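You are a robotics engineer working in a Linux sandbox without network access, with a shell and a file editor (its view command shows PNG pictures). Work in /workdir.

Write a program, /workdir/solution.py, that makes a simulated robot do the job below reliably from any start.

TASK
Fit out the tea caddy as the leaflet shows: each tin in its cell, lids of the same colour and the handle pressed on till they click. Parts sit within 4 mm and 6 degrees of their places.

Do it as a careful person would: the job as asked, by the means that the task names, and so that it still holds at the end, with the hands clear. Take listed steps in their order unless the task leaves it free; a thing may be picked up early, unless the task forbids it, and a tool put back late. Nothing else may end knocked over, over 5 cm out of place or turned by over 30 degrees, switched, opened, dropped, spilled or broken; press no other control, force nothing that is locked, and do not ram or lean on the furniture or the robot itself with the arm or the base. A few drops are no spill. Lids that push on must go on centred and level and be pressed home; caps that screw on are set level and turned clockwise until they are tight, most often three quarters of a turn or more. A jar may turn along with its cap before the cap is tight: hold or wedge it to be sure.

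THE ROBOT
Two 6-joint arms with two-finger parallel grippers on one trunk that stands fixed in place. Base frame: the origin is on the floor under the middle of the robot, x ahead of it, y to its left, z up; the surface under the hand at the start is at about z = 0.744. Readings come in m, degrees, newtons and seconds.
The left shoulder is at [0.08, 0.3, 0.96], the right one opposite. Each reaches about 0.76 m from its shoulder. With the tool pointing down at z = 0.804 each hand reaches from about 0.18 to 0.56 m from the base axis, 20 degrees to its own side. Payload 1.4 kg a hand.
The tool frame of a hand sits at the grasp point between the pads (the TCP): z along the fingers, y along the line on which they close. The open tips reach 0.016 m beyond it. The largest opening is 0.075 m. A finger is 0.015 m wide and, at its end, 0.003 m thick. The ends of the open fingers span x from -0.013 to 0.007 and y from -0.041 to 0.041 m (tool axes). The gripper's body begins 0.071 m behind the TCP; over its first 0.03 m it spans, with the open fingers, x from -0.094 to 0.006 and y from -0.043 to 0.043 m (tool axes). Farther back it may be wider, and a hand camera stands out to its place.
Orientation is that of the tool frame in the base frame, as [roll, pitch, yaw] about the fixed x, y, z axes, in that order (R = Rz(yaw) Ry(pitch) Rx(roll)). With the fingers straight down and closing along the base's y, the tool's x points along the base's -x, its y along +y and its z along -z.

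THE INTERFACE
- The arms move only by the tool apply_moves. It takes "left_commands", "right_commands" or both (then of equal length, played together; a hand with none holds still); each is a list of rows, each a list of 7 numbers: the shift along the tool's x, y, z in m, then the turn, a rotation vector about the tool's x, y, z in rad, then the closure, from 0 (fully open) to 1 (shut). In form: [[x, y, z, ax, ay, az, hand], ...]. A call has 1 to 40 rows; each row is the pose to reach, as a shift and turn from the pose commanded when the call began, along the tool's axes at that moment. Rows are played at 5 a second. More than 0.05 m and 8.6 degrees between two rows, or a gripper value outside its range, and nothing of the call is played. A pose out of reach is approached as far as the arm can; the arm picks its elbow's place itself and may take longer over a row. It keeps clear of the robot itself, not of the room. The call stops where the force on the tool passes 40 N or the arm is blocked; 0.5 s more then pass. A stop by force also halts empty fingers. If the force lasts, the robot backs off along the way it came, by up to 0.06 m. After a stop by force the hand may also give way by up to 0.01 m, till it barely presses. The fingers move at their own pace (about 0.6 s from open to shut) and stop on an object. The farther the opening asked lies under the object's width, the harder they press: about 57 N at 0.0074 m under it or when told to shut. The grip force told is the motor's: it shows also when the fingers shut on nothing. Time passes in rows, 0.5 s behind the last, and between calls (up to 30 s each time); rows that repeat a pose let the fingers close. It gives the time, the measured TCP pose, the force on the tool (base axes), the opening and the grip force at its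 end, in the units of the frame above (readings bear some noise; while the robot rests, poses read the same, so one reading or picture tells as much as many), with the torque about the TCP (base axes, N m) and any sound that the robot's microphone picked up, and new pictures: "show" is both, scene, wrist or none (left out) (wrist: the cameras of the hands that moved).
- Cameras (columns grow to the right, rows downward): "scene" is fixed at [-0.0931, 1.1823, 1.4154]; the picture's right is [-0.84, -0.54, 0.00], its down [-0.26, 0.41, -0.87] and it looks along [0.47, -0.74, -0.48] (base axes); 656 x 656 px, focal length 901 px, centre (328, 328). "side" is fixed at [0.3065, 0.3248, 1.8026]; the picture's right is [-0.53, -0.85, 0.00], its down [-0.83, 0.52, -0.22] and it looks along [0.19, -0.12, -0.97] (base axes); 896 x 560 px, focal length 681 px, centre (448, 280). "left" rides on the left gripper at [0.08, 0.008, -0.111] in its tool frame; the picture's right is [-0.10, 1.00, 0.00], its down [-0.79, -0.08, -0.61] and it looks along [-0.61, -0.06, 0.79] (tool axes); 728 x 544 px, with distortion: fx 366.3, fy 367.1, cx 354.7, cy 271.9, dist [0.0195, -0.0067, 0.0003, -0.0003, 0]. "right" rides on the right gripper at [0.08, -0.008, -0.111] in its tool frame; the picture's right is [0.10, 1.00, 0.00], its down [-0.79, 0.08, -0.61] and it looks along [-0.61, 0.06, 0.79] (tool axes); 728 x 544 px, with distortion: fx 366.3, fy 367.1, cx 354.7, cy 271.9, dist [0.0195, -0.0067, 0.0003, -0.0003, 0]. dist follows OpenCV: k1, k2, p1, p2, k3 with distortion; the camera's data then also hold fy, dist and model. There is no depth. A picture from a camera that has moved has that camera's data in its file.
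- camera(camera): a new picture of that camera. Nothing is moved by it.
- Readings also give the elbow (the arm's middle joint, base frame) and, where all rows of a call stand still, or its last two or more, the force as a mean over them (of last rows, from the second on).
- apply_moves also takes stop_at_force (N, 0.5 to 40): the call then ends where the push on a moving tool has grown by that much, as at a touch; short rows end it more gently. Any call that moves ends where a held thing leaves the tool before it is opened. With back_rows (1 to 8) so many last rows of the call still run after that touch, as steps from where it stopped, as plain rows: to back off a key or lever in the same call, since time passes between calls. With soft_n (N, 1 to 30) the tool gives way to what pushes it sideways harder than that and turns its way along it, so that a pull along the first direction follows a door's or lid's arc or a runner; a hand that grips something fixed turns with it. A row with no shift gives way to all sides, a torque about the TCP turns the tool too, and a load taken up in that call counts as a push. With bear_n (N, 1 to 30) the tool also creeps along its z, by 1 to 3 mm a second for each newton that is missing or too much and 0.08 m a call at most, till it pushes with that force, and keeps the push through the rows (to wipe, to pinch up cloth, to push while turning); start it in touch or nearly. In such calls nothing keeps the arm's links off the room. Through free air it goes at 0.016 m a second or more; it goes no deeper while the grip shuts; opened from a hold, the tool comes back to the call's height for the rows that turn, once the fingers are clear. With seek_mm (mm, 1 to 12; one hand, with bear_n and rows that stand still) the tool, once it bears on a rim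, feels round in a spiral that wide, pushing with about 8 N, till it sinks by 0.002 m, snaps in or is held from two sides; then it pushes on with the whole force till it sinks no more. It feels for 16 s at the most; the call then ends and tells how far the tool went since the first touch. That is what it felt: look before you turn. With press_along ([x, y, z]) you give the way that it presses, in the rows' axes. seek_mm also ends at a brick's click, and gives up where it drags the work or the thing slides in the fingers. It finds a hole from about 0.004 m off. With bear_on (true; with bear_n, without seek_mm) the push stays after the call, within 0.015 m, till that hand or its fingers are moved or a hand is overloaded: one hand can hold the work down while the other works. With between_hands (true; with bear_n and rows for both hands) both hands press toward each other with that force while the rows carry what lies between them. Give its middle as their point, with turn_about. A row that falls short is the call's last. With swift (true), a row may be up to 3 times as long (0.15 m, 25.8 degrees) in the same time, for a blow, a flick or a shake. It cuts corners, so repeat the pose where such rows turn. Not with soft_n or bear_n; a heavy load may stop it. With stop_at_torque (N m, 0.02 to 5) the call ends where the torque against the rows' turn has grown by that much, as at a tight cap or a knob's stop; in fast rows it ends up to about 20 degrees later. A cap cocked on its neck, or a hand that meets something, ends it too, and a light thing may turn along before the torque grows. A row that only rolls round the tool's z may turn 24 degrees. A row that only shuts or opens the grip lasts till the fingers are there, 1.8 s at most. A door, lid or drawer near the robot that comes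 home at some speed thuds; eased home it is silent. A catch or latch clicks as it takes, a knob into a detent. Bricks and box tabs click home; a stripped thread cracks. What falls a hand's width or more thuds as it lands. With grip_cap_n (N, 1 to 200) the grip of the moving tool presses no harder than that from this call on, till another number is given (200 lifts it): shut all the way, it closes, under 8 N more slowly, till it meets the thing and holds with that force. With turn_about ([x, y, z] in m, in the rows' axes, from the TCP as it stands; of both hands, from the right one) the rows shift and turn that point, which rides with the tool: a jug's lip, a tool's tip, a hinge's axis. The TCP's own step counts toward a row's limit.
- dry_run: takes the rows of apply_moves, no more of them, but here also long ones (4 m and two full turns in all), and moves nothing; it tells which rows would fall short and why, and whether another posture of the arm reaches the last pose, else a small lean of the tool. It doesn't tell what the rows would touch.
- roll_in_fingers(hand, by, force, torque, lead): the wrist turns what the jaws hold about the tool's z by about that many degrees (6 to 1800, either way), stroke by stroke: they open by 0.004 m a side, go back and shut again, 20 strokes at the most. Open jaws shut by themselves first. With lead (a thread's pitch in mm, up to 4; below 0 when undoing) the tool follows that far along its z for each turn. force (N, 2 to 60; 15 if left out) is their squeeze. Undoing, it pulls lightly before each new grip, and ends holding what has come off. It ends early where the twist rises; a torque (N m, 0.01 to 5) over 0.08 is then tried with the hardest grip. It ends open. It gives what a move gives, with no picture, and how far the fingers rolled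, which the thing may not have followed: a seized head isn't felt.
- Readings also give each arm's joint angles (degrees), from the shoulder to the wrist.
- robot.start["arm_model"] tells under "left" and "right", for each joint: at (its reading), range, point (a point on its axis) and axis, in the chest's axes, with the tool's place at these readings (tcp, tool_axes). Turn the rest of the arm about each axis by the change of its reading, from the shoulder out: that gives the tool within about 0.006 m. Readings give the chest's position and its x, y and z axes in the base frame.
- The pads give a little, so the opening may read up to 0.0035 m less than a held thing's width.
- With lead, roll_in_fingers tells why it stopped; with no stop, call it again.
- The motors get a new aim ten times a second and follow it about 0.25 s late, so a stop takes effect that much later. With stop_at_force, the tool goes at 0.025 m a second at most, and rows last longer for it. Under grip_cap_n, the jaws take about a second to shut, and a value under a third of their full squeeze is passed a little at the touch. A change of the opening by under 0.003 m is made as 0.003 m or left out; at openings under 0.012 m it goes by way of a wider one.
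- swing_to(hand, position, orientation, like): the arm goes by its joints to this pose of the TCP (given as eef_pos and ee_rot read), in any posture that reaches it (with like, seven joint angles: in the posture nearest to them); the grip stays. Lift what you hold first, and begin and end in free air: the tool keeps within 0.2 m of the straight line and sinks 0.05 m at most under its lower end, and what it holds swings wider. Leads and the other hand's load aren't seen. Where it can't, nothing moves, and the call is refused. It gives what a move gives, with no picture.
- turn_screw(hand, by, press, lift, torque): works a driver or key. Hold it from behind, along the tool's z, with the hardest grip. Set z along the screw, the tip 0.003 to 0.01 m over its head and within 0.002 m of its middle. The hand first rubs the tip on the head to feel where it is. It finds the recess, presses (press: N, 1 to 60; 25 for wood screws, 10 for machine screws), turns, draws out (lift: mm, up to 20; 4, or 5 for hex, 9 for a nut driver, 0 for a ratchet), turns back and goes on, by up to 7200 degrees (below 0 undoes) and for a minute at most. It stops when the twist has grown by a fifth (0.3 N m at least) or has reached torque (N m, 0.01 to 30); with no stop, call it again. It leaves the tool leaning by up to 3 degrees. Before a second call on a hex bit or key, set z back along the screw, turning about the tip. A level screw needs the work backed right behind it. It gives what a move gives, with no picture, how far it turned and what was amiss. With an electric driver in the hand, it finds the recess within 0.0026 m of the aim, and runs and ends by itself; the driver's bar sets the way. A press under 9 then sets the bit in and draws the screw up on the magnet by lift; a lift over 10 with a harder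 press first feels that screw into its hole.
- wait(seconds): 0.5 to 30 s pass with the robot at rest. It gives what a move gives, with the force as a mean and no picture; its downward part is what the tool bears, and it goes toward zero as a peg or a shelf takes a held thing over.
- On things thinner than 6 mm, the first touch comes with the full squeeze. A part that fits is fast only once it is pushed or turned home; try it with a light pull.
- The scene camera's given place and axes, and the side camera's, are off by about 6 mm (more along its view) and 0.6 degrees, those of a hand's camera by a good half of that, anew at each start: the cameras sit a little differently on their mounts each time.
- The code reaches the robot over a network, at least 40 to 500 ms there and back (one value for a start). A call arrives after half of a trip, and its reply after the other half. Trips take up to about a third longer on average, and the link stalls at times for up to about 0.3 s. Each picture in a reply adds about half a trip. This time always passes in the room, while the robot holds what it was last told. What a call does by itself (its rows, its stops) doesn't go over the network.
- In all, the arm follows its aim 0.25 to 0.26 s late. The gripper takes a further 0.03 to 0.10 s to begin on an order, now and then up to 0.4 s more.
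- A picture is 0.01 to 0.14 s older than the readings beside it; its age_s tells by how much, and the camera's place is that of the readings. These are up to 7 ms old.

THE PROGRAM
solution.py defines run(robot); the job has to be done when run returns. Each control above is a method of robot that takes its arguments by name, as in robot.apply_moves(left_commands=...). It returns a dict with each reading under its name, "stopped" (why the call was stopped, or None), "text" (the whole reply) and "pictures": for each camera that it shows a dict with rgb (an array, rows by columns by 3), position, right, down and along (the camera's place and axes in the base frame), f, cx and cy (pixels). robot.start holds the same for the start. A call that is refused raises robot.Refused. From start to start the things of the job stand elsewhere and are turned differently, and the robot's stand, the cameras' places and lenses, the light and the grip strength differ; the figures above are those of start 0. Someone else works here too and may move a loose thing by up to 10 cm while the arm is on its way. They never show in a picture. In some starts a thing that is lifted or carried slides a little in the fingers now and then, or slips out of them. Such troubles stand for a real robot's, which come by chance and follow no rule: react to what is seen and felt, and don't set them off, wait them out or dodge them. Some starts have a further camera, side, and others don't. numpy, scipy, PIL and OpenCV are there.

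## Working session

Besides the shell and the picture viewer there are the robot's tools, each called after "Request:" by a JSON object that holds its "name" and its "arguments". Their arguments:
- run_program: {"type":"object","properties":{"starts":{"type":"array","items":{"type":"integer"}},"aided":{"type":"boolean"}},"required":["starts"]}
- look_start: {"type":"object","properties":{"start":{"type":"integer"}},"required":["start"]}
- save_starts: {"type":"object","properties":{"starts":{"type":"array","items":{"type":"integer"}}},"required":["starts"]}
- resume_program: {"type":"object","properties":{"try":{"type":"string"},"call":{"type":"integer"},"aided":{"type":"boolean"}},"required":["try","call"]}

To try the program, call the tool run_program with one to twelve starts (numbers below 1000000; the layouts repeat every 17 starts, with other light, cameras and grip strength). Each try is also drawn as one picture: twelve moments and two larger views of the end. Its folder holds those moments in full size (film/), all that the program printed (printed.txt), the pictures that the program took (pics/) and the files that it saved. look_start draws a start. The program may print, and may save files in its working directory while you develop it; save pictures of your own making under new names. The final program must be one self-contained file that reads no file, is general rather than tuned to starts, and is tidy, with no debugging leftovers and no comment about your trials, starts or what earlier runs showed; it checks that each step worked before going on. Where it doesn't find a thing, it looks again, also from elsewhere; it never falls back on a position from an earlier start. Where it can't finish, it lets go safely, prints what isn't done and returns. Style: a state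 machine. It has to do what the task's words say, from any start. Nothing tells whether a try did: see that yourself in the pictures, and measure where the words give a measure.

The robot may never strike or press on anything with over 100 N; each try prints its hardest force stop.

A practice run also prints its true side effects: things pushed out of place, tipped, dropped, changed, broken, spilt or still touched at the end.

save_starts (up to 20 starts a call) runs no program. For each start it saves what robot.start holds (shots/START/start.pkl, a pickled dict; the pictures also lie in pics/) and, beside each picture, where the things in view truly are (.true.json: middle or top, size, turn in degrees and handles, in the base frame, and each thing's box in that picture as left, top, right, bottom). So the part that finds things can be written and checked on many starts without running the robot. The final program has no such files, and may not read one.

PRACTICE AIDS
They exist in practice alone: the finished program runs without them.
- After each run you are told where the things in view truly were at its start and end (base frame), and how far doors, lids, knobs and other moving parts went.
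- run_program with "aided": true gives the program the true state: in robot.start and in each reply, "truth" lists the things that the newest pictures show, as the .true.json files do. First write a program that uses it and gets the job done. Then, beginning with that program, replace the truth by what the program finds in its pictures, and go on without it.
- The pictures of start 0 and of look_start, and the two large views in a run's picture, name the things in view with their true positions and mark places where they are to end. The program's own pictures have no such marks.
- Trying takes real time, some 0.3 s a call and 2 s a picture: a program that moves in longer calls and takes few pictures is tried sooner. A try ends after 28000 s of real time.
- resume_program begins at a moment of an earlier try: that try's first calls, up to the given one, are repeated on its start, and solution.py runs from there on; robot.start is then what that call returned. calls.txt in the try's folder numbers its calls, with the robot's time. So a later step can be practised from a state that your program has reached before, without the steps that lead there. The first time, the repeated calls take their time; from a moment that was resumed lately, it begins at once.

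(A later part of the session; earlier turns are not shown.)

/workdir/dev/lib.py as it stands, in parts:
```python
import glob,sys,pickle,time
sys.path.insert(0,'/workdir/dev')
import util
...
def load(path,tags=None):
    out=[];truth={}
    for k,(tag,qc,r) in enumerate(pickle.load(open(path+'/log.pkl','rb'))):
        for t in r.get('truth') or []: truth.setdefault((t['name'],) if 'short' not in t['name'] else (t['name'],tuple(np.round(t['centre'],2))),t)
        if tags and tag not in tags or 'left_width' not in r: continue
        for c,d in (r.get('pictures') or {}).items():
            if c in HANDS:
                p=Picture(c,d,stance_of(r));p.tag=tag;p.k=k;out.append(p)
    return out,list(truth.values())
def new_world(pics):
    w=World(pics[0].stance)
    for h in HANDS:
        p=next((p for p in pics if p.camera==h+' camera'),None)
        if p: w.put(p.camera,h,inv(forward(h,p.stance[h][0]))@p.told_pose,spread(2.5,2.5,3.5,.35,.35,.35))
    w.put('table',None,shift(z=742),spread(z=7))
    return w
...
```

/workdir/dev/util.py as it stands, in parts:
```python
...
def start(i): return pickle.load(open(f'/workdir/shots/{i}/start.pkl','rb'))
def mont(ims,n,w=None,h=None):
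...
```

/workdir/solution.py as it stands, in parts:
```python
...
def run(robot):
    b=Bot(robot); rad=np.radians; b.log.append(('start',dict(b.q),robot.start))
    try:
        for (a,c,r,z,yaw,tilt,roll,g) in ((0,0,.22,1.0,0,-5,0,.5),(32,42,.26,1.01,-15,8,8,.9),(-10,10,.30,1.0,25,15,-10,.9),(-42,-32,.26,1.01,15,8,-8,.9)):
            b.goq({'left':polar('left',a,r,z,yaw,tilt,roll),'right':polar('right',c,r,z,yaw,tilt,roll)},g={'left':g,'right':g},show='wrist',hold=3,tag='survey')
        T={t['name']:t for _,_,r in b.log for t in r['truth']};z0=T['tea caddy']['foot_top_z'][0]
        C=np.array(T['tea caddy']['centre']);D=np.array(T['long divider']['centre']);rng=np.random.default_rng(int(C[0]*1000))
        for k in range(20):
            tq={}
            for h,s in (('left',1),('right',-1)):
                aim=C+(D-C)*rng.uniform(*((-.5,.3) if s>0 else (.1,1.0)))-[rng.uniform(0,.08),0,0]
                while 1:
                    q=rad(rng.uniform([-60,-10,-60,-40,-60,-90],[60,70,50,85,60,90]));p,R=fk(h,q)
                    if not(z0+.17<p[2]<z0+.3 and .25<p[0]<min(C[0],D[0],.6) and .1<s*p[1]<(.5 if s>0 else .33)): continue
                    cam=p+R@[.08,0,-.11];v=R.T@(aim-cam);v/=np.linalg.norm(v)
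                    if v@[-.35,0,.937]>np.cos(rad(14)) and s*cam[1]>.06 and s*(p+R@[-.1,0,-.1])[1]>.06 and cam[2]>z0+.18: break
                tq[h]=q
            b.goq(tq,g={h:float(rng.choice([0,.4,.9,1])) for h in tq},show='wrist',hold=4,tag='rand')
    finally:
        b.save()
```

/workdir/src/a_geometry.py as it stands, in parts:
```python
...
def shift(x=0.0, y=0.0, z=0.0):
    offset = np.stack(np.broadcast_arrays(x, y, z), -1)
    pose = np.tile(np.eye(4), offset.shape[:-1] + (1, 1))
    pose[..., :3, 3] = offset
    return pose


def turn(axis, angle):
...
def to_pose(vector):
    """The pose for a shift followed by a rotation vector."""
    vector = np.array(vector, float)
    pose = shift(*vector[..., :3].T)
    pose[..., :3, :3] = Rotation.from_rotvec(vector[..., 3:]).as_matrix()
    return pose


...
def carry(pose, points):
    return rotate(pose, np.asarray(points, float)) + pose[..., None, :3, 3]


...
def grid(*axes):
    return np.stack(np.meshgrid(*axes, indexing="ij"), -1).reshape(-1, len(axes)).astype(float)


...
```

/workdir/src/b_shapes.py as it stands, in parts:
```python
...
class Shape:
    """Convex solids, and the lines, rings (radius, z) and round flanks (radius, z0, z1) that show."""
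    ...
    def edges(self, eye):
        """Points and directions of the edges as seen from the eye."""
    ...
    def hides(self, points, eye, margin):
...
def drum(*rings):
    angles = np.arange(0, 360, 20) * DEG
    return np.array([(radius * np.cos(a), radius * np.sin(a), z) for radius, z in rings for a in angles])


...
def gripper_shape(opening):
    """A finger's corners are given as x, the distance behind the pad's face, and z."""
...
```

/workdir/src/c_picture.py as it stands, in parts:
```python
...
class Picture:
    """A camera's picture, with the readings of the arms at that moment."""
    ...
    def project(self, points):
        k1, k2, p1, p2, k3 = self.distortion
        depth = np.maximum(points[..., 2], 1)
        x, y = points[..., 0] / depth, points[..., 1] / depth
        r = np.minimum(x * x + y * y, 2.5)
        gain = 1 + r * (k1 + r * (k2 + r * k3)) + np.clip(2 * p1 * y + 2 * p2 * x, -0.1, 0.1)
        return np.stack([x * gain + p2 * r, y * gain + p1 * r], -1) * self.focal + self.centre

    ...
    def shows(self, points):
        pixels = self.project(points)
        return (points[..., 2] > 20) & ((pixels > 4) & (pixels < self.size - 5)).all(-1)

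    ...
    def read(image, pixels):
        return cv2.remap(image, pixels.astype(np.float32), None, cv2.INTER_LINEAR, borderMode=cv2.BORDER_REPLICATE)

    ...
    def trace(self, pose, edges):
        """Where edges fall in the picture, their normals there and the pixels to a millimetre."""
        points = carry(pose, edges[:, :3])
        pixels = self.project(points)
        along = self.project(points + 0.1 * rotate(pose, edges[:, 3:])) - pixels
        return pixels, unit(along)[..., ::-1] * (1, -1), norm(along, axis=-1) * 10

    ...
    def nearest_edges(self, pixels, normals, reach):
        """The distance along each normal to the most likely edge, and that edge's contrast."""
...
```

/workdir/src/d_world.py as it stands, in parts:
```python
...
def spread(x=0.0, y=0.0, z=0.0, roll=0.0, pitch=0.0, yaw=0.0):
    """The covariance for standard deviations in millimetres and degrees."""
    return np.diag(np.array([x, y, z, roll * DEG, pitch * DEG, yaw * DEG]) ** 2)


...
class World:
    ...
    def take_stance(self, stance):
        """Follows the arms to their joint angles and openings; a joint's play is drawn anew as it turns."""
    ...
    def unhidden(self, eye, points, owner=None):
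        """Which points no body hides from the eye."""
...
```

View /workdir/v/a.png

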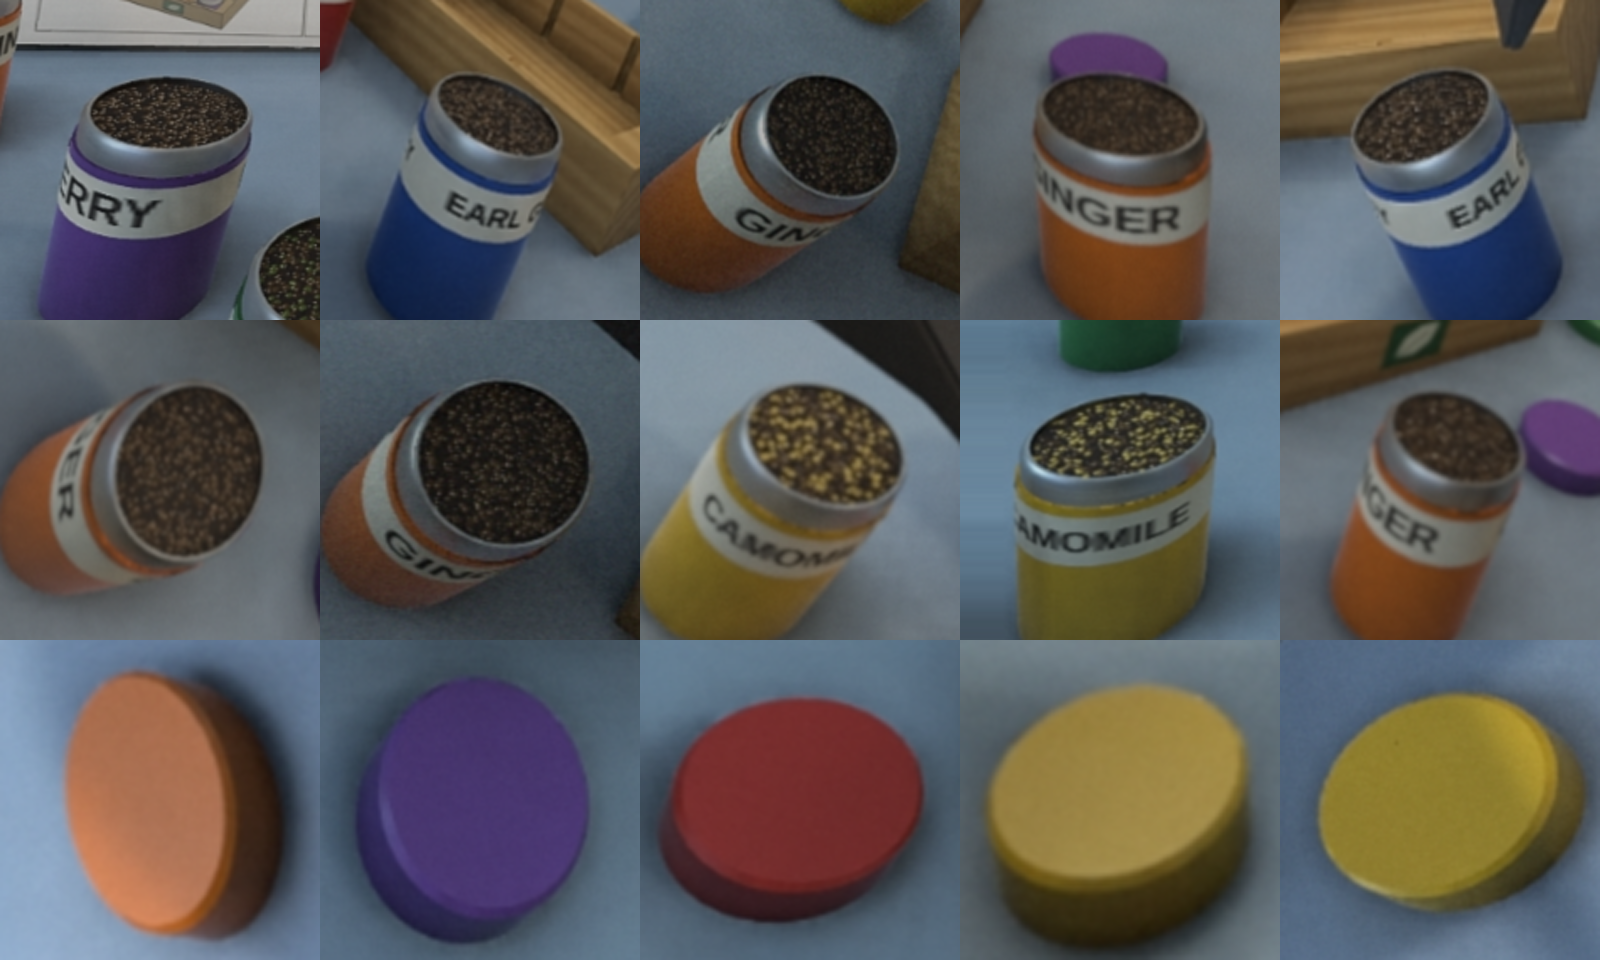

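```bash
cd /workdir && export OMP_NUM_THREADS=1 && cat > /tmp/a.py <<'E'
import sys; sys.path.insert(0,'/workdir/dev')
from lib import *
R=np.arange(19,29,.25);Z={'tin':np.arange(-4,76,.25),'lid':np.arange(-4,18,.25)}
acc={k:np.zeros((2,len(Z[k]),len(R))) for k in Z};cnt={k:0 for k in Z}
for st in (9,20,22,27,33,18,23,29):
    pics,truth=load(f'runs/008_start{st}',('survey','rand'));res,obj=pickle.load(open(f'/tmp/cams{st}.pkl','rb'))
    w=new_world(pics)
    for p,r in zip(pics,res):
        if r['c']<6: continue
        w.take_stance(p.stance);w.put(p.camera,None,r['cam'],spread());w.put(r['h']+' gripper',p.camera,inv(r['mount']),spread())
        for n,T in obj.items():
            if n=='caddy':continue
            k=n[-3:];S=TIN if 'tin' in n else LID
            P=carry(T,np.vstack(S.solids));Q=carry(inv(r['cam']),P);d=r['cam'][:3,3]-T[:3,3]
            if norm(d)<290 and p.shows(Q).all() and w.unhidden(r['cam'][:3,3],P).all():
                g=grid(Z[k],R);cnt[k]+=1
                for j,A in enumerate((np.arange(-70,71,20),np.arange(110,251,20))):
                  for a in np.arctan2(d[1],d[0])+A*DEG:
                    E=np.c_[g[:,1]*np.cos(a),g[:,1]*np.sin(a),g[:,0],np.tile([-np.sin(a),np.cos(a),0],(len(g),1))]
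                    u,nn,_=p.trace(inv(r['cam'])@T,E);u=u.reshape(-1,len(R),2);nn=nn.reshape(u.shape)
                    s=norm(np.sqrt(p.read(p.light,u+.5*nn))-np.sqrt(p.read(p.light,u-.5*nn)),axis=-1)
                    acc[k][j]+=s
        p.__dict__.pop('light',0)
print(cnt)
from scipy.ndimage import maximum_filter
ims=[]
for k in Z:
  for a in (acc[k][0],acc[k][1],acc[k].sum(0)):
    pk=np.argwhere((a==maximum_filter(a,7))&(a>.3*a.max()));print(k,[(R[j],Z[k][i],round(a[i,j]/a.max(),2)) for i,j in pk])
    im=cv2.applyColorMap((255*a/a.max()).astype(np.uint8),cv2.COLORMAP_JET)[::-1];s=3 if k=='tin' else 6
    ims.append(cv2.resize(im,None,fx=s,fy=s))
cv2.imwrite('v/a.png',np.hstack([np.pad(i,((0,960-len(i)),(0,4),(0,0))) for i in ims]))
E
python /tmp/a.py | sed 's/np.float64//g'
```

```text
{'tin': 2, 'lid': 2}
tin [((19.25), (23.5), (0.41)), ((20.5), (27.0), (0.38)), ((21.25), (29.0), (0.37)), ((21.5), (30.25), (0.37)), ((19.25), (30.5), (0.51)), ((19.25), (38.25), (0.35)), ((25.5), (40.0), (0.72)), ((22.0), (40.5), (0.36)), ((20.25), (40.75), (0.34)), ((19.0), (43.75), (0.42)), ((25.0), (45.0), (0.4)), ((20.75), (46.5), (0.4)), ((28.5), (50.0), (0.32)), ((24.25), (50.25), (0.34)), ((27.0), (50.25), (0.31)), ((19.75), (51.0), (0.38)), ((28.75), (51.0), (0.32)), ((25.75), (53.75), (0.38)), ((19.0), (55.25), (0.31)), ((28.25), (57.5), (0.34)), ((25.0), (58.25), (0.74)), ((24.0), (61.5), (0.44)), ((25.75), (65.0), (0.41)), ((28.25), (67.0), (0.39)), ((21.75), (70.75), (1.0)), ((25.25), (75.25), (0.47))]
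tin [((21.75), (70.75), (1.0))]
tin [((19.25), (23.5), (0.3)), ((19.0), (29.75), (0.3)), ((20.0), (31.5), (0.3)), ((25.5), (40.0), (0.43)), ((24.75), (58.0), (0.49)), ((24.25), (62.25), (0.34)), ((27.0), (62.75), (0.41)), ((25.75), (65.75), (0.44)), ((21.75), (70.75), (1.0))]
lid [((25.5), (-0.75), (1.0)), ((19.25), (0.25), (0.42)), ((25.75), (12.25), (0.69)), ((24.5), (14.25), (0.34)), ((26.25), (17.75), (0.37)), ((28.75), (17.75), (0.51))]
lid [((25.5), (12.25), (1.0))]
lid [((25.75), (-0.25), (0.63)), ((27.0), (2.5), (0.63)), ((28.75), (6.25), (0.77)), ((25.75), (12.0), (1.0)), ((24.25), (13.75), (0.75)), ((26.0), (17.25), (0.3))]
```

View /workdir/v/a.png

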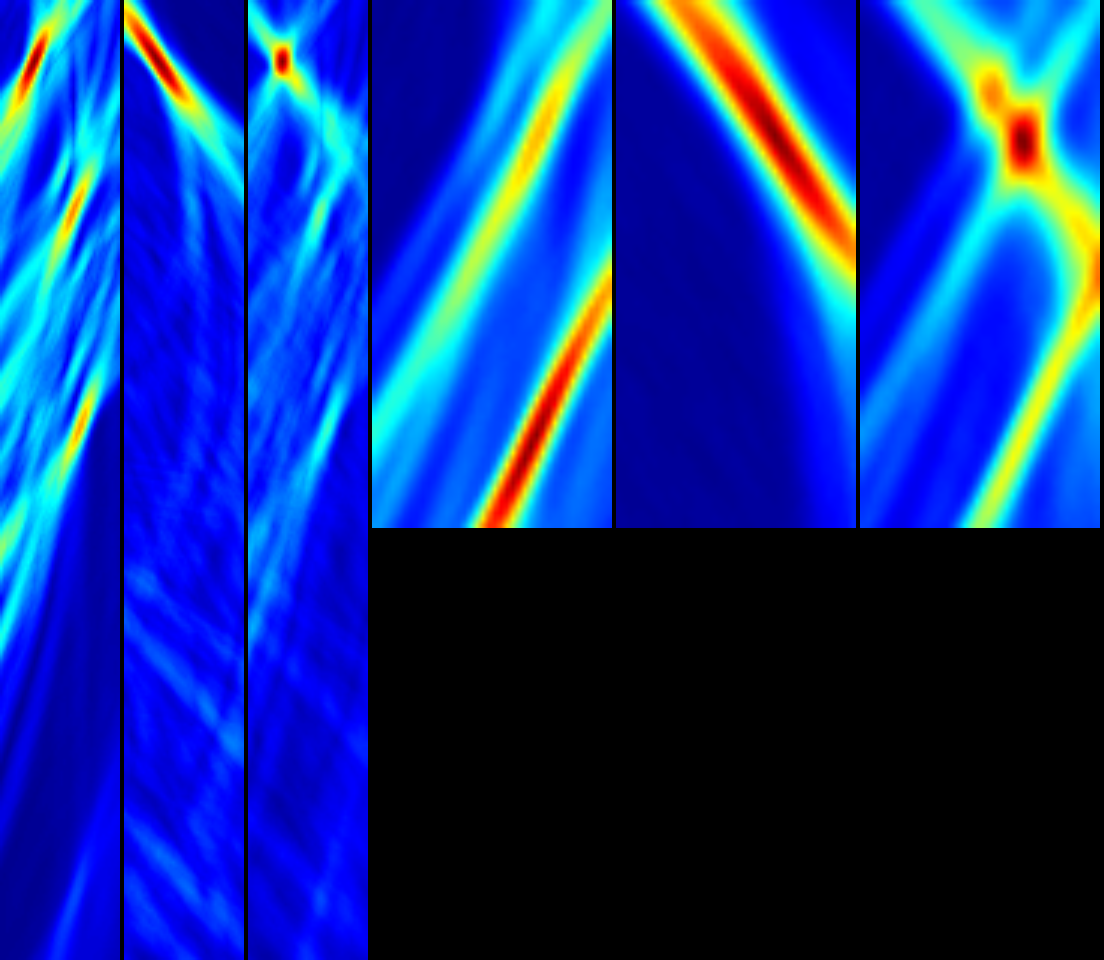

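```bash
cd /workdir && export OMP_NUM_THREADS=1 && cat > /tmp/b.py <<'E'
import sys; sys.path.insert(0,'/workdir/dev')
from lib import *
out=[]
for st in (9,20,22,27,33,18,23,29):
    pics,truth=load(f'runs/008_start{st}',('survey','rand'));res,obj=pickle.load(open(f'/tmp/cams{st}.pkl','rb'))
    w=new_world(pics)
    t=[t for t in truth if t['name']=='long divider'][0];T=shift(*np.array(t['centre'][:2])*1e3,t['foot_top_z'][0]*1e3-5)@turn('z',t['yaw']*DEG)
    for p,r in zip(pics,res):
        if r['c']<5: continue
        w.take_stance(p.stance);w.put(p.camera,None,r['cam'],spread());w.put(r['h']+' gripper',p.camera,inv(r['mount']),spread())
        P=carry(T,np.vstack([grid([-107,0,107],[-95,0,58],[0,15]),grid([-100,0,100],[40],[60,115])]));Q=carry(inv(r['cam']),P)
        v=(p.shows(Q)&w.unhidden(r['cam'][:3,3],P)).mean()
        if v>.85:
            u=p.project(Q);c=(u.min(0)+u.max(0))/2;s=int(np.ptp(u,axis=0).max()*.55);d=r['cam'][:3,3]-T[:3,3]
            out.append((norm(d),cv2.getRectSubPix(p.rgb[:,:,::-1].copy(),(2*s,2*s),tuple(c))[::-1,::-1],st,p,inv(r['cam'])@T,r['mount']))
out.sort(key=lambda a:a[0]);print([(int(o[0]),o[2]) for o in out])
pickle.dump([(o[2],o[3].__dict__,o[4],o[5]) for o in out],open('/tmp/rackviews.pkl','wb'))
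cv2.imwrite('v/b.png',mont([(255*(o[1]/255)**.7).astype(np.uint8) for o in out[:6]],3,620,620))
E
python /tmp/b.py
```

```text
[(339, 33), (358, 27), (361, 20), (378, 20), (383, 20), (406, 29), (408, 29), (419, 33), (423, 22), (430, 33), (431, 22), (434, 27), (435, 9), (438, 22), (439, 27), (442, 22), (442, 22), (444, 20), (449, 22), (449, 18), (451, 22), (453, 20), (455, 23), (456, 29), (457, 20), (462, 22), (467, 20), (473, 29), (476, 22), (485, 9), (496, 20), (498, 9), (500, 22), (508, 9), (511, 9), (513, 9), (514, 22), (520, 22), (522, 33), (526, 27), (529, 33), (531, 27), (547, 33), (548, 22), (553, 33), (554, 9), (559, 20), (560, 27), (563, 33), (570, 9), (576, 22), (593, 33), (598, 22), (599, 33), (600, 29), (609, 22), (609, 27), (614, 29), (614, 23), (614, 20), (621, 9), (622, 29), (623, 18), (627, 20), (634, 18), (636, 23), (640, 22), (642, 20), (644, 29), (646, 20), (653, 27), (656, 20), (656, 23), (657, 9), (660, 18), (662, 27), (665, 33), (665, 20), (666, 27), (669, 29), (671, 18), (675, 20), (678, 27), (682, 27), (687, 27), (696, 33), (713, 33), (715, 29), (719, 23), (723, 9), (732, 33), (732, 23), (734, 18), (734, 18), (740, 23), (747, 20), (763, 18), (765, 18), (773, 18), (777, 9), (782, 9), (788, 18), (807, 18), (810, 23), (852, 23)]
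```

View /workdir/v/b.png

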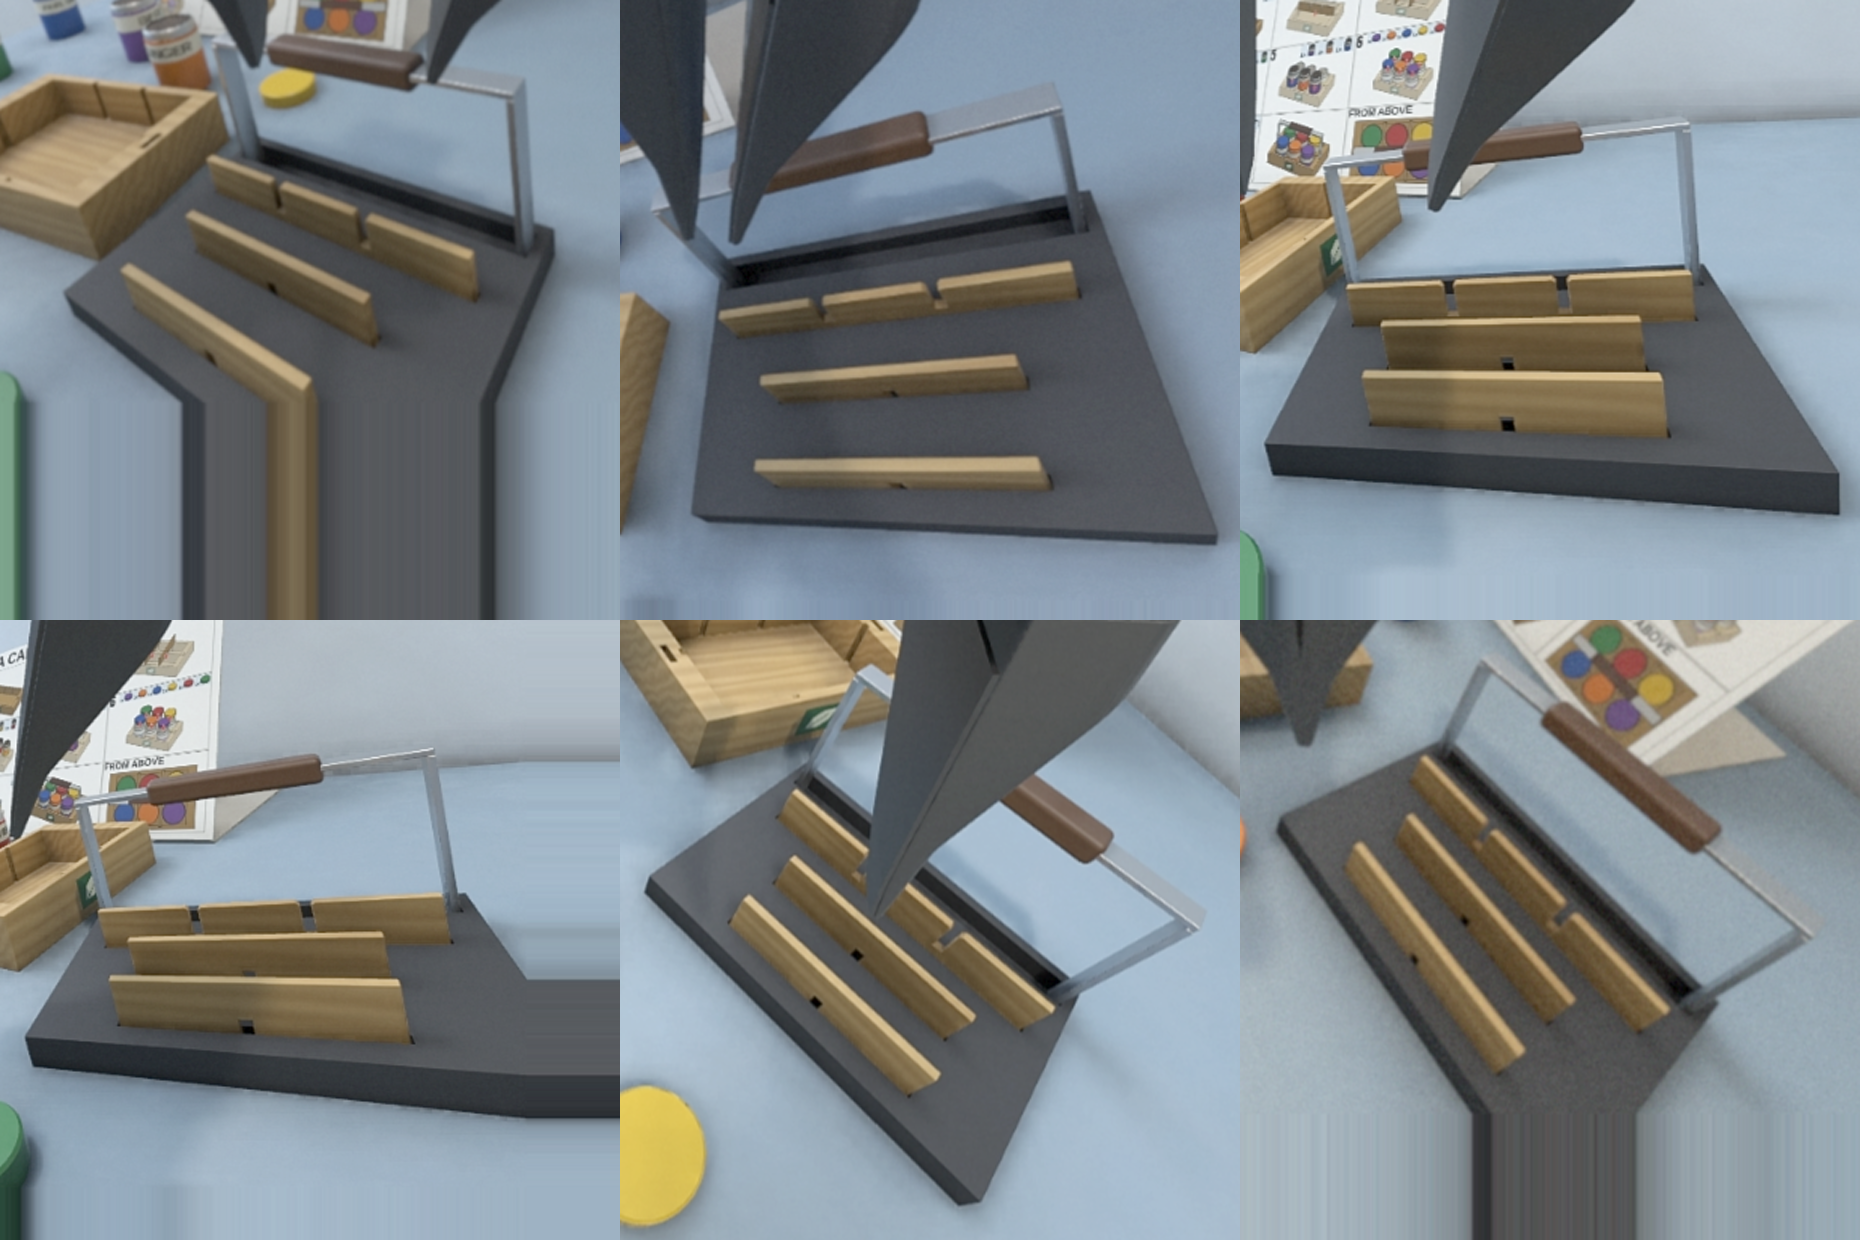

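```bash
cd /workdir && export OMP_NUM_THREADS=1 && cat > dev/fit.py <<'E'
import sys; sys.path.insert(0,'/workdir/dev')
from lib import *
def fit(make,g,views,sig,reaches=(4,3,2,2,1.5,1.5),gs=1.):
    """views: list of [picture, pose in camera, function(points in camera)->seen]"""
    g=np.array(g,float);g0=g.copy();n=len(g);M=[np.zeros(6) for v in views];P=inv(sig)
    for reach in reaches:
        S=[make(g+e) for e in np.vstack([np.zeros(n),np.eye(n)*1e-4])];A=np.eye(n)/gs**2;b=(g0-g)/gs**2;sc=[]
        for k,(p,T,seen) in enumerate(views):
            T=T@to_pose(M[k]);eye=inv(T)[:3,3];E=[s.edges(eye) for s in S];Q=carry(T,E[0][:,:3])
            ok=~S[0].hides(E[0][:,:3],eye,-.3)&p.shows(Q)&seen(Q)
            if ok.sum()<20 or len({len(e) for e in E})>1: continue
            u,nn,s=p.trace(T,E[0][ok]);d,c=p.nearest_edges(u,nn,reach);w=np.minimum(s*.8,1)*np.clip((c-5)/25,0,1)/(1+(2*d/reach)**2)**2/.36
            Jg=np.array([((p.project(carry(T,e[ok,:3]))-u)*nn).sum(1)/1e-4 for e in E[1:]]).T
            Jp=np.array([((p.project(carry(T@to_pose(e),E[0][ok,:3]))-u)*nn).sum(1)/1e-5 for e in np.eye(6)*1e-5]).T
            H=inv(Jp.T@(Jp*w[:,None])+P);B=Jg.T@(Jp*w[:,None]);r=Jp.T@(w*d)-P@M[k]
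            A+=Jg.T@(Jg*w[:,None])-B@H@B.T;b+=Jg.T@(w*d)-B@H@r;M[k]=M[k]+H@r;sc.append(np.mean((np.abs(d)<1)&(c>10)))
        g+=solve(A,b)
    print(len(sc),np.round(np.mean(sc),2),g,np.sqrt(np.diag(inv(A))).max())
    return g,M
E
cat > /tmp/a.py <<'E'
import sys; sys.path.insert(0,'/workdir/dev')
from fit import *
def tin(g): return Shape([drum((g[0],0),(g[0],g[4]-1),(g[3],g[4])),drum((g[3],g[4]),(g[3],g[8]),(g[5]+.3,g[6]))],rings=[(g[0],g[7]),(g[0],g[1]),(g[0],g[2]),(g[3],g[4]),(g[5],g[6])],flanks=[(g[0],1,39),(g[0],41,58)])
def lid(g): return Shape([drum((g[0],0),(g[0],g[1]),(g[2],g[3]))],rings=[(g[0],g[4]),(g[0],g[1])],flanks=[(g[0],1,11)])
for sts in ((9,20,22),(27,33,29)):
  V={'tin':[],'lid':[]}
  for st in sts:
    pics,truth=load(f'runs/008_start{st}',('survey','rand'));res,obj=pickle.load(open(f'/tmp/cams{st}.pkl','rb'))
    w=new_world(pics)
    for p,r in zip(pics,res):
        if r['c']<6: continue
        w.take_stance(p.stance);w.put(p.camera,None,r['cam'],spread());w.put(r['h']+' gripper',p.camera,inv(r['mount']),spread())
        for n,T in obj.items():
            if n=='caddy':continue
            k=n[-3:];S=TIN if 'tin' in n else LID
            P=carry(T,np.vstack(S.solids));Q=carry(inv(r['cam']),P);d=r['cam'][:3,3]-T[:3,3]
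            if norm(d)<430 and p.shows(Q).all() and w.unhidden(r['cam'][:3,3],P).all(): V[k].append((p,inv(r['cam'])@T,lambda Q:True))
  fit(tin,[25,40,58,23.7,61.5,21.75,70.75,.3,68],V['tin'],spread(.5,.5,.3,.01,.01,.01),(2,2,1.5,1.5,1.5))
  fit(lid,[25.8,12.2,24.3,14,0],V['lid'],spread(.5,.5,.3,.01,.01,.01),(2,2,1.5,1.5,1.5))
E
python /tmp/a.py &
cat > /tmp/b.py <<'E'
import sys; sys.path.insert(0,'/workdir/dev')
from fit import *
def W(c): return [(c[i],c[i|k]) for i in range(8) for k in (1,2,4) if not i&k and norm(c[i]-c[i|k])>1e-2]
def rack(g):
    X,y0,y1,H,sx,sy,L,S,t,top,nw,nz,nz2,lx,lt,ly,bz,bt,gx,gy,gz0,gz1,hy=g
    B=[box(X,(y0,y1),(0,H)),box(S,(-40-t,-40+t),(H,top)),box(S,(-80-t,-80+t),(H,top))]
    lines=sum([W(b) for b in B],[])+W(box(sx,(hy-sy,hy+sy),(H,H)))
    xs=[-L,-29.6-nw,-29.6+nw,29.6-nw,29.6+nw,L]
    B+=[box(L,t,(H,nz))]+[box((xs[i],xs[i+1]),t,(H,top)) for i in (0,2,4)]
    o=[(xs[0],H),(xs[0],top),(xs[1],top),(xs[1],nz),(xs[2],nz),(xs[2],top),(xs[3],top),(xs[3],nz),(xs[4],nz),(xs[4],top),(xs[5],top),(xs[5],H)]
    lines+=[((a[0],y,a[1]),(b[0],y,b[1])) for a,b in zip(o,o[1:]+o[:1]) for y in(-t,t)]+[((x,-t,z),(x,t,z)) for x,z in o]
    lines+=[((-2,y-t,nz2),(2,y-t,nz2)) for y in(-40,-80)]
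    Hh=[box((s*lx,s*(lx-lt)),(hy-ly,hy+ly),(H,bz)) for s in SIDES]+[box(lx,(hy-ly,hy+ly),(bz-bt,bz)),box(gx,(hy-gy,hy+gy),(gz0,gz1))]
    return Shape(B+Hh,lines+sum([W(b) for b in Hh],[]))
V=[]
for st,d,T,m in pickle.load(open('/tmp/rackviews.pkl','rb'))[:30]:
    p=Picture.__new__(Picture);p.__dict__=d;G=gripper_shape(p.stance[p.camera.split()[0]][1])
    V.append((p,T,lambda Q,G=G,m=m:~G.hides(carry(m,Q),m[:3,3],1)))
g=[107,-95,58,17,102,10.5,89,59.5,2.5,43,3.1,24,24,100.6,4.1,7.9,109,3,44.5,9.3,102.5,113.5,40]
g,M=fit(rack,g,V,spread(1.5,1.5,1,.2,.2,.5),(5,4,4,3,3,2,2,1.5,1.5),3)
print(dict(zip('X,y0,y1,H,sx,sy,L,S,t,top,nw,nz,nz2,lx,lt,ly,bz,bt,gx,gy,gz0,gz1,hy'.split(','),g.round(2).tolist())));print(np.mean(M,0))
ims=[]
for k in (0,1,2,4):
    p,T,seen=V[k];T=T@to_pose(M[k]);S=rack(g);eye=inv(T)[:3,3];E=S.edges(eye);E=E[~S.hides(E[:,:3],eye,-.3)];u=p.project(carry(T,E[:,:3]));z=3
    im=cv2.resize((255*(p.rgb[:,:,::-1]/255)**.7).astype(np.uint8),None,fx=z,fy=z,interpolation=cv2.INTER_CUBIC)
    for a in u: cv2.circle(im,tuple(np.round(((a+.5)*z-.5)*16).astype(int).tolist()),12,(0,0,255),-1,cv2.LINE_AA,4)
    a=np.maximum(u.min(0)*z-20,0).astype(int);b=(u.max(0)*z+20).astype(int);ims.append(im[a[1]:b[1],a[0]:b[0]][::-1,::-1])
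cv2.imwrite('v/b.png',mont(ims,2,800,600))
E
python /tmp/b.py; wait
```

```text
0 nan [107.  -95.   58.   17.  102.   10.5  89.   59.5   2.5  43.    3.1  24.   24.  100.6   4.1   7.9 109.    3.   44.5   9.3 102.5 113.5  40. ] 3.0
{'X': 107.0, 'y0': -95.0, 'y1': 58.0, 'H': 17.0, 'sx': 102.0, 'sy': 10.5, 'L': 89.0, 'S': 59.5, 't': 2.5, 'top': 43.0, 'nw': 3.1, 'nz': 24.0, 'nz2': 24.0, 'lx': 100.6, 'lt': 4.1, 'ly': 7.9, 'bz': 109.0, 'bt': 3.0, 'gx': 44.5, 'gy': 9.3, 'gz0': 102.5, 'gz1': 113.5, 'hy': 40.0}
[0. 0. 0. 0. 0. 0.]
74 0.9 [25.2  40.33 58.58 23.58 61.5  21.77 71.09  1.05 68.  ] 1.0
115 0.83 [25.59 12.71 24.3  14.   -0.56] 1.0
58 0.88 [25.25 40.27 58.72 23.64 61.74 21.69 71.13  1.05 68.  ] 1.0
111 0.79 [25.62 12.65 24.3  14.   -0.59] 1.0
numpy/_core/fromnumeric.py:3860: RuntimeWarning: Mean of empty slice.
  return _methods._mean(a, axis=axis, dtype=dtype,
numpy/_core/_methods.py:144: RuntimeWarning: invalid value encountered in scalar divide
  ret = ret.dtype.type(ret / rcount)
```

View /workdir/v/b.png

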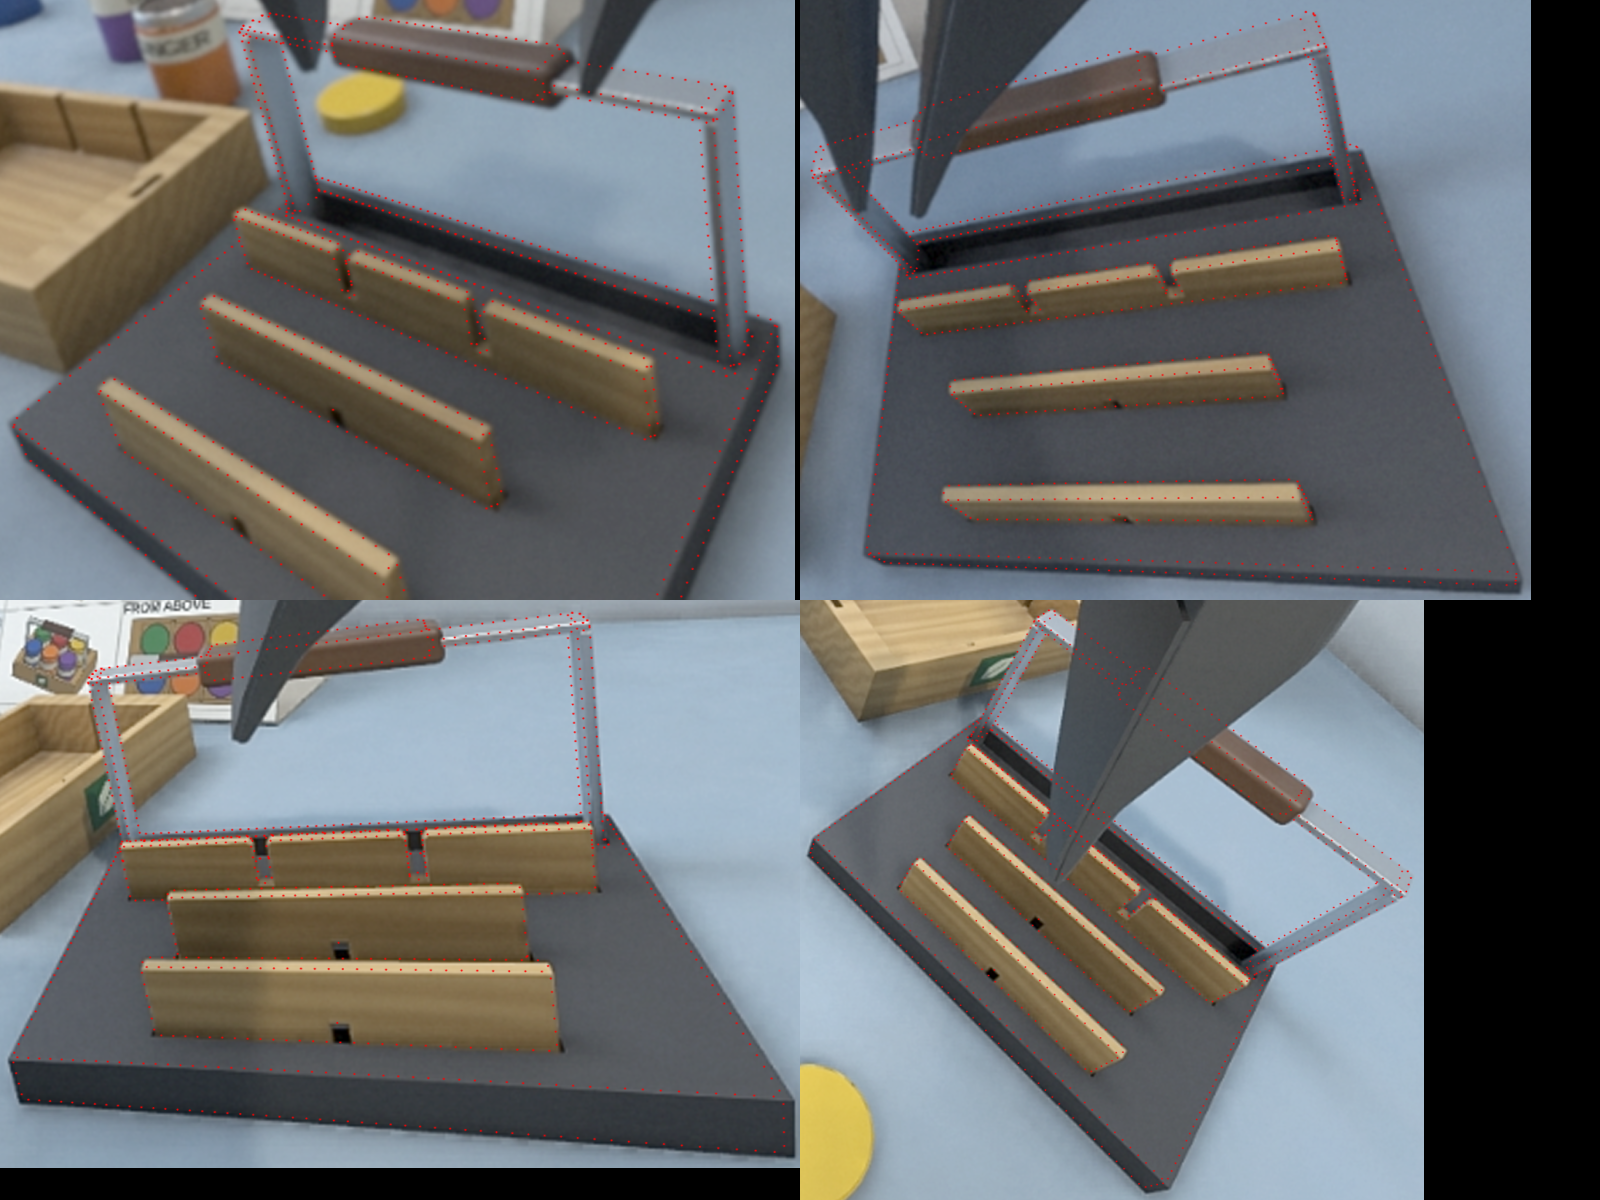

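```bash
cd /workdir && export OMP_NUM_THREADS=1 && sed -i 's/^g,M=fit(rack,g,/g,M=fit(rack,g+RANDOM.normal(size=23)*.03,/' /tmp/b.py && python /tmp/b.py
```

```text
30 0.86 [108.21 -95.66  56.48  17.68 101.99   8.9   88.96  59.39   2.45  43.01   3.09  23.16  25.03 100.62   3.8    8.11 108.48   0.01  49.28   8.87  99.52 112.15  40.47] 0.13272697796506644
{'X': 108.21, 'y0': -95.66, 'y1': 56.48, 'H': 17.68, 'sx': 101.99, 'sy': 8.9, 'L': 88.96, 'S': 59.39, 't': 2.45, 'top': 43.01, 'nw': 3.09, 'nz': 23.16, 'nz2': 25.03, 'lx': 100.62, 'lt': 3.8, 'ly': 8.11, 'bz': 108.48, 'bt': 0.01, 'gx': 49.28, 'gy': 8.87, 'gz0': 99.52, 'gz1': 112.15, 'hy': 40.47}
[ 0.89 -0.39  0.5  -0.   -0.   -0.  ]
```

```bash
cd /workdir && export OMP_NUM_THREADS=1 && cat > /tmp/a.py <<'E'
import sys; sys.path.insert(0,'/workdir/dev')
from lib import *
S={}
for st in (9,20,22,27,33,18,23,29):
    pics,truth=load(f'runs/008_start{st}',('survey','rand'));res,obj=pickle.load(open(f'/tmp/cams{st}.pkl','rb'))
    w=new_world(pics)
    for n,T in obj.items(): w.put(n,None,T,spread(),CADDY if n=='caddy' else TIN if 'tin' in n else LID)
    t=[t for t in truth if t['name']=='long divider'][0];R=shift(*np.array(t['centre'][:2])*1e3,t['foot_top_z'][0]*1e3-5)@turn('z',t['yaw']*DEG)
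    for p,r in zip(pics,res):
        if r['c']<5: continue
        w.take_stance(p.stance);w.put(p.camera,None,r['cam'],spread());w.put(r['h']+' gripper',p.camera,inv(r['mount']),spread());eye=r['cam'][:3,3]
        def add(k,P):
            Q=carry(inv(r['cam']),P);ok=p.shows(Q)&w.unhidden(eye,P)
            if ok.sum()>=3: S.setdefault(k,[]).append(p.read(p.rgb,p.project(Q[ok])[None])[0])
        for n,T in obj.items():
            d=eye-T[:3,3];F=shift(*T[:3,3])@turn('z',np.arctan2(d[1],d[0]))
            if n=='caddy': add('wood',carry(T,grid([-80,-40,0,40,80],[-40,0,40],[46])));add('table',carry(T,grid([-80,-40,0,40,80],[-75,-90],[0])))
            elif 'tin' in n: add(n,carry(F,grid([27],[-15,0,15],[12,30])));add('table',carry(F,grid([0],[-40,40,-50,50],[0])))
            else: add(n,carry(F,grid([-12,0,12],[-12,12],[16])));add('table',carry(F,grid([0],[-40,40,-50,50],[0])))
        add('rack',carry(R,grid([-100,100],[-90,-70,-50,-30],[18])));add('div',carry(R,grid([-50,-20,20,50],[-80,-40],[38])))
pickle.dump(S,open('/tmp/col.pkl','wb'))
im=np.full((700,1400,3),255,np.uint8)
for k in sorted(S):
    c=np.vstack(S[k]);h=cv2.cvtColor(c[None].astype(np.float32)/255,cv2.COLOR_RGB2HSV)[0];h[:,0]=(h[:,0]+30)%360-30
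    print('%-11s'%k,len(c),*[np.percentile(h[:,i],[2,10,50,90,98]) for i in range(3)])
    for a,b in list(zip(h,c))[::1+len(c)//1500]: cv2.circle(im,(int((a[0]+30)*4),int(690-a[1]*680)),1,(0,0,0) if k in('wood','div') else b[::-1].tolist(),-1)
cv2.imwrite('v/a.png',im)
cv2.imwrite('v/b.png',mont([util.start(i)['pictures'][c]['rgb'][:,:,::-1] for i in range(17,97) for c in (['left','right','scene'][i%3],)],10,180,140))
E
python /tmp/a.py
```

```text
blue lid    869 [ 23.08 219.05 220.67 222.29 223.37] [0.33 0.46 0.63 0.71 0.74] [0.28 0.4  0.55 0.65 0.72]
blue tin    1259 [212.9  218.05 220.   221.48 222.27] [0.21 0.54 0.68 0.76 0.78] [0.2  0.24 0.32 0.43 0.53]
div         1673 [32.2  33.55 36.67 40.   43.48] [0.34 0.4  0.52 0.62 0.66] [0.19 0.23 0.36 0.6  0.75]
green lid   1356 [118.85 122.89 131.47 143.04 150.63] [0.27 0.32 0.44 0.51 0.54] [0.29 0.35 0.46 0.6  0.66]
green tin   858 [124.36 129.93 140.69 161.34 201.7 ] [0.12 0.28 0.47 0.53 0.57] [0.15 0.19 0.25 0.34 0.42]
orange lid  858 [19.16 21.87 24.55 26.9  27.64] [0.42 0.57 0.73 0.8  0.83] [0.46 0.54 0.7  0.85 0.92]
orange tin  1065 [ 13.33  20.    23.33  27.67 211.14] [0.08 0.31 0.71 0.76 0.79] [0.21 0.27 0.39 0.55 0.63]
purple lid  1311 [232.62 254.48 266.49 276.43 279.6 ] [0.25 0.31 0.44 0.5  0.53] [0.35 0.41 0.53 0.72 0.94]
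purple tin  1201 [214.29 248.73 260.53 271.87 280.  ] [0.23 0.36 0.46 0.53 0.55] [0.17 0.22 0.29 0.4  0.47]
rack        1650 [  0.  24. 210. 240. 300.] [0.   0.02 0.08 0.2  0.39] [0.11 0.15 0.2  0.27 0.35]
red lid     1173 [-19.46  -5.99   1.94   5.25   8.28] [0.18 0.37 0.6  0.7  0.72] [0.43 0.49 0.64 0.78 0.86]
red tin     1254 [-11.61  -5.27  -0.95   2.48 227.82] [0.14 0.48 0.61 0.66 0.69] [0.17 0.23 0.31 0.41 0.49]
table       8594 [192.   199.2  206.09 210.86 213.33] [0.09 0.13 0.2  0.3  0.34] [0.29 0.38 0.53 0.69 0.78]
wood        4450 [30.43 31.64 34.1  38.3  41.14] [0.39 0.45 0.56 0.67 0.72] [0.2  0.26 0.4  0.61 0.71]
yellow lid  1165 [41.37 42.97 46.52 50.05 52.35] [0.22 0.53 0.71 0.79 0.81] [0.48 0.58 0.73 0.92 0.97]
yellow tin  1050 [ 39.23  41.53  45.93  86.14 204.  ] [0.07 0.2  0.67 0.75 0.79] [0.23 0.28 0.38 0.56 0.64]
```

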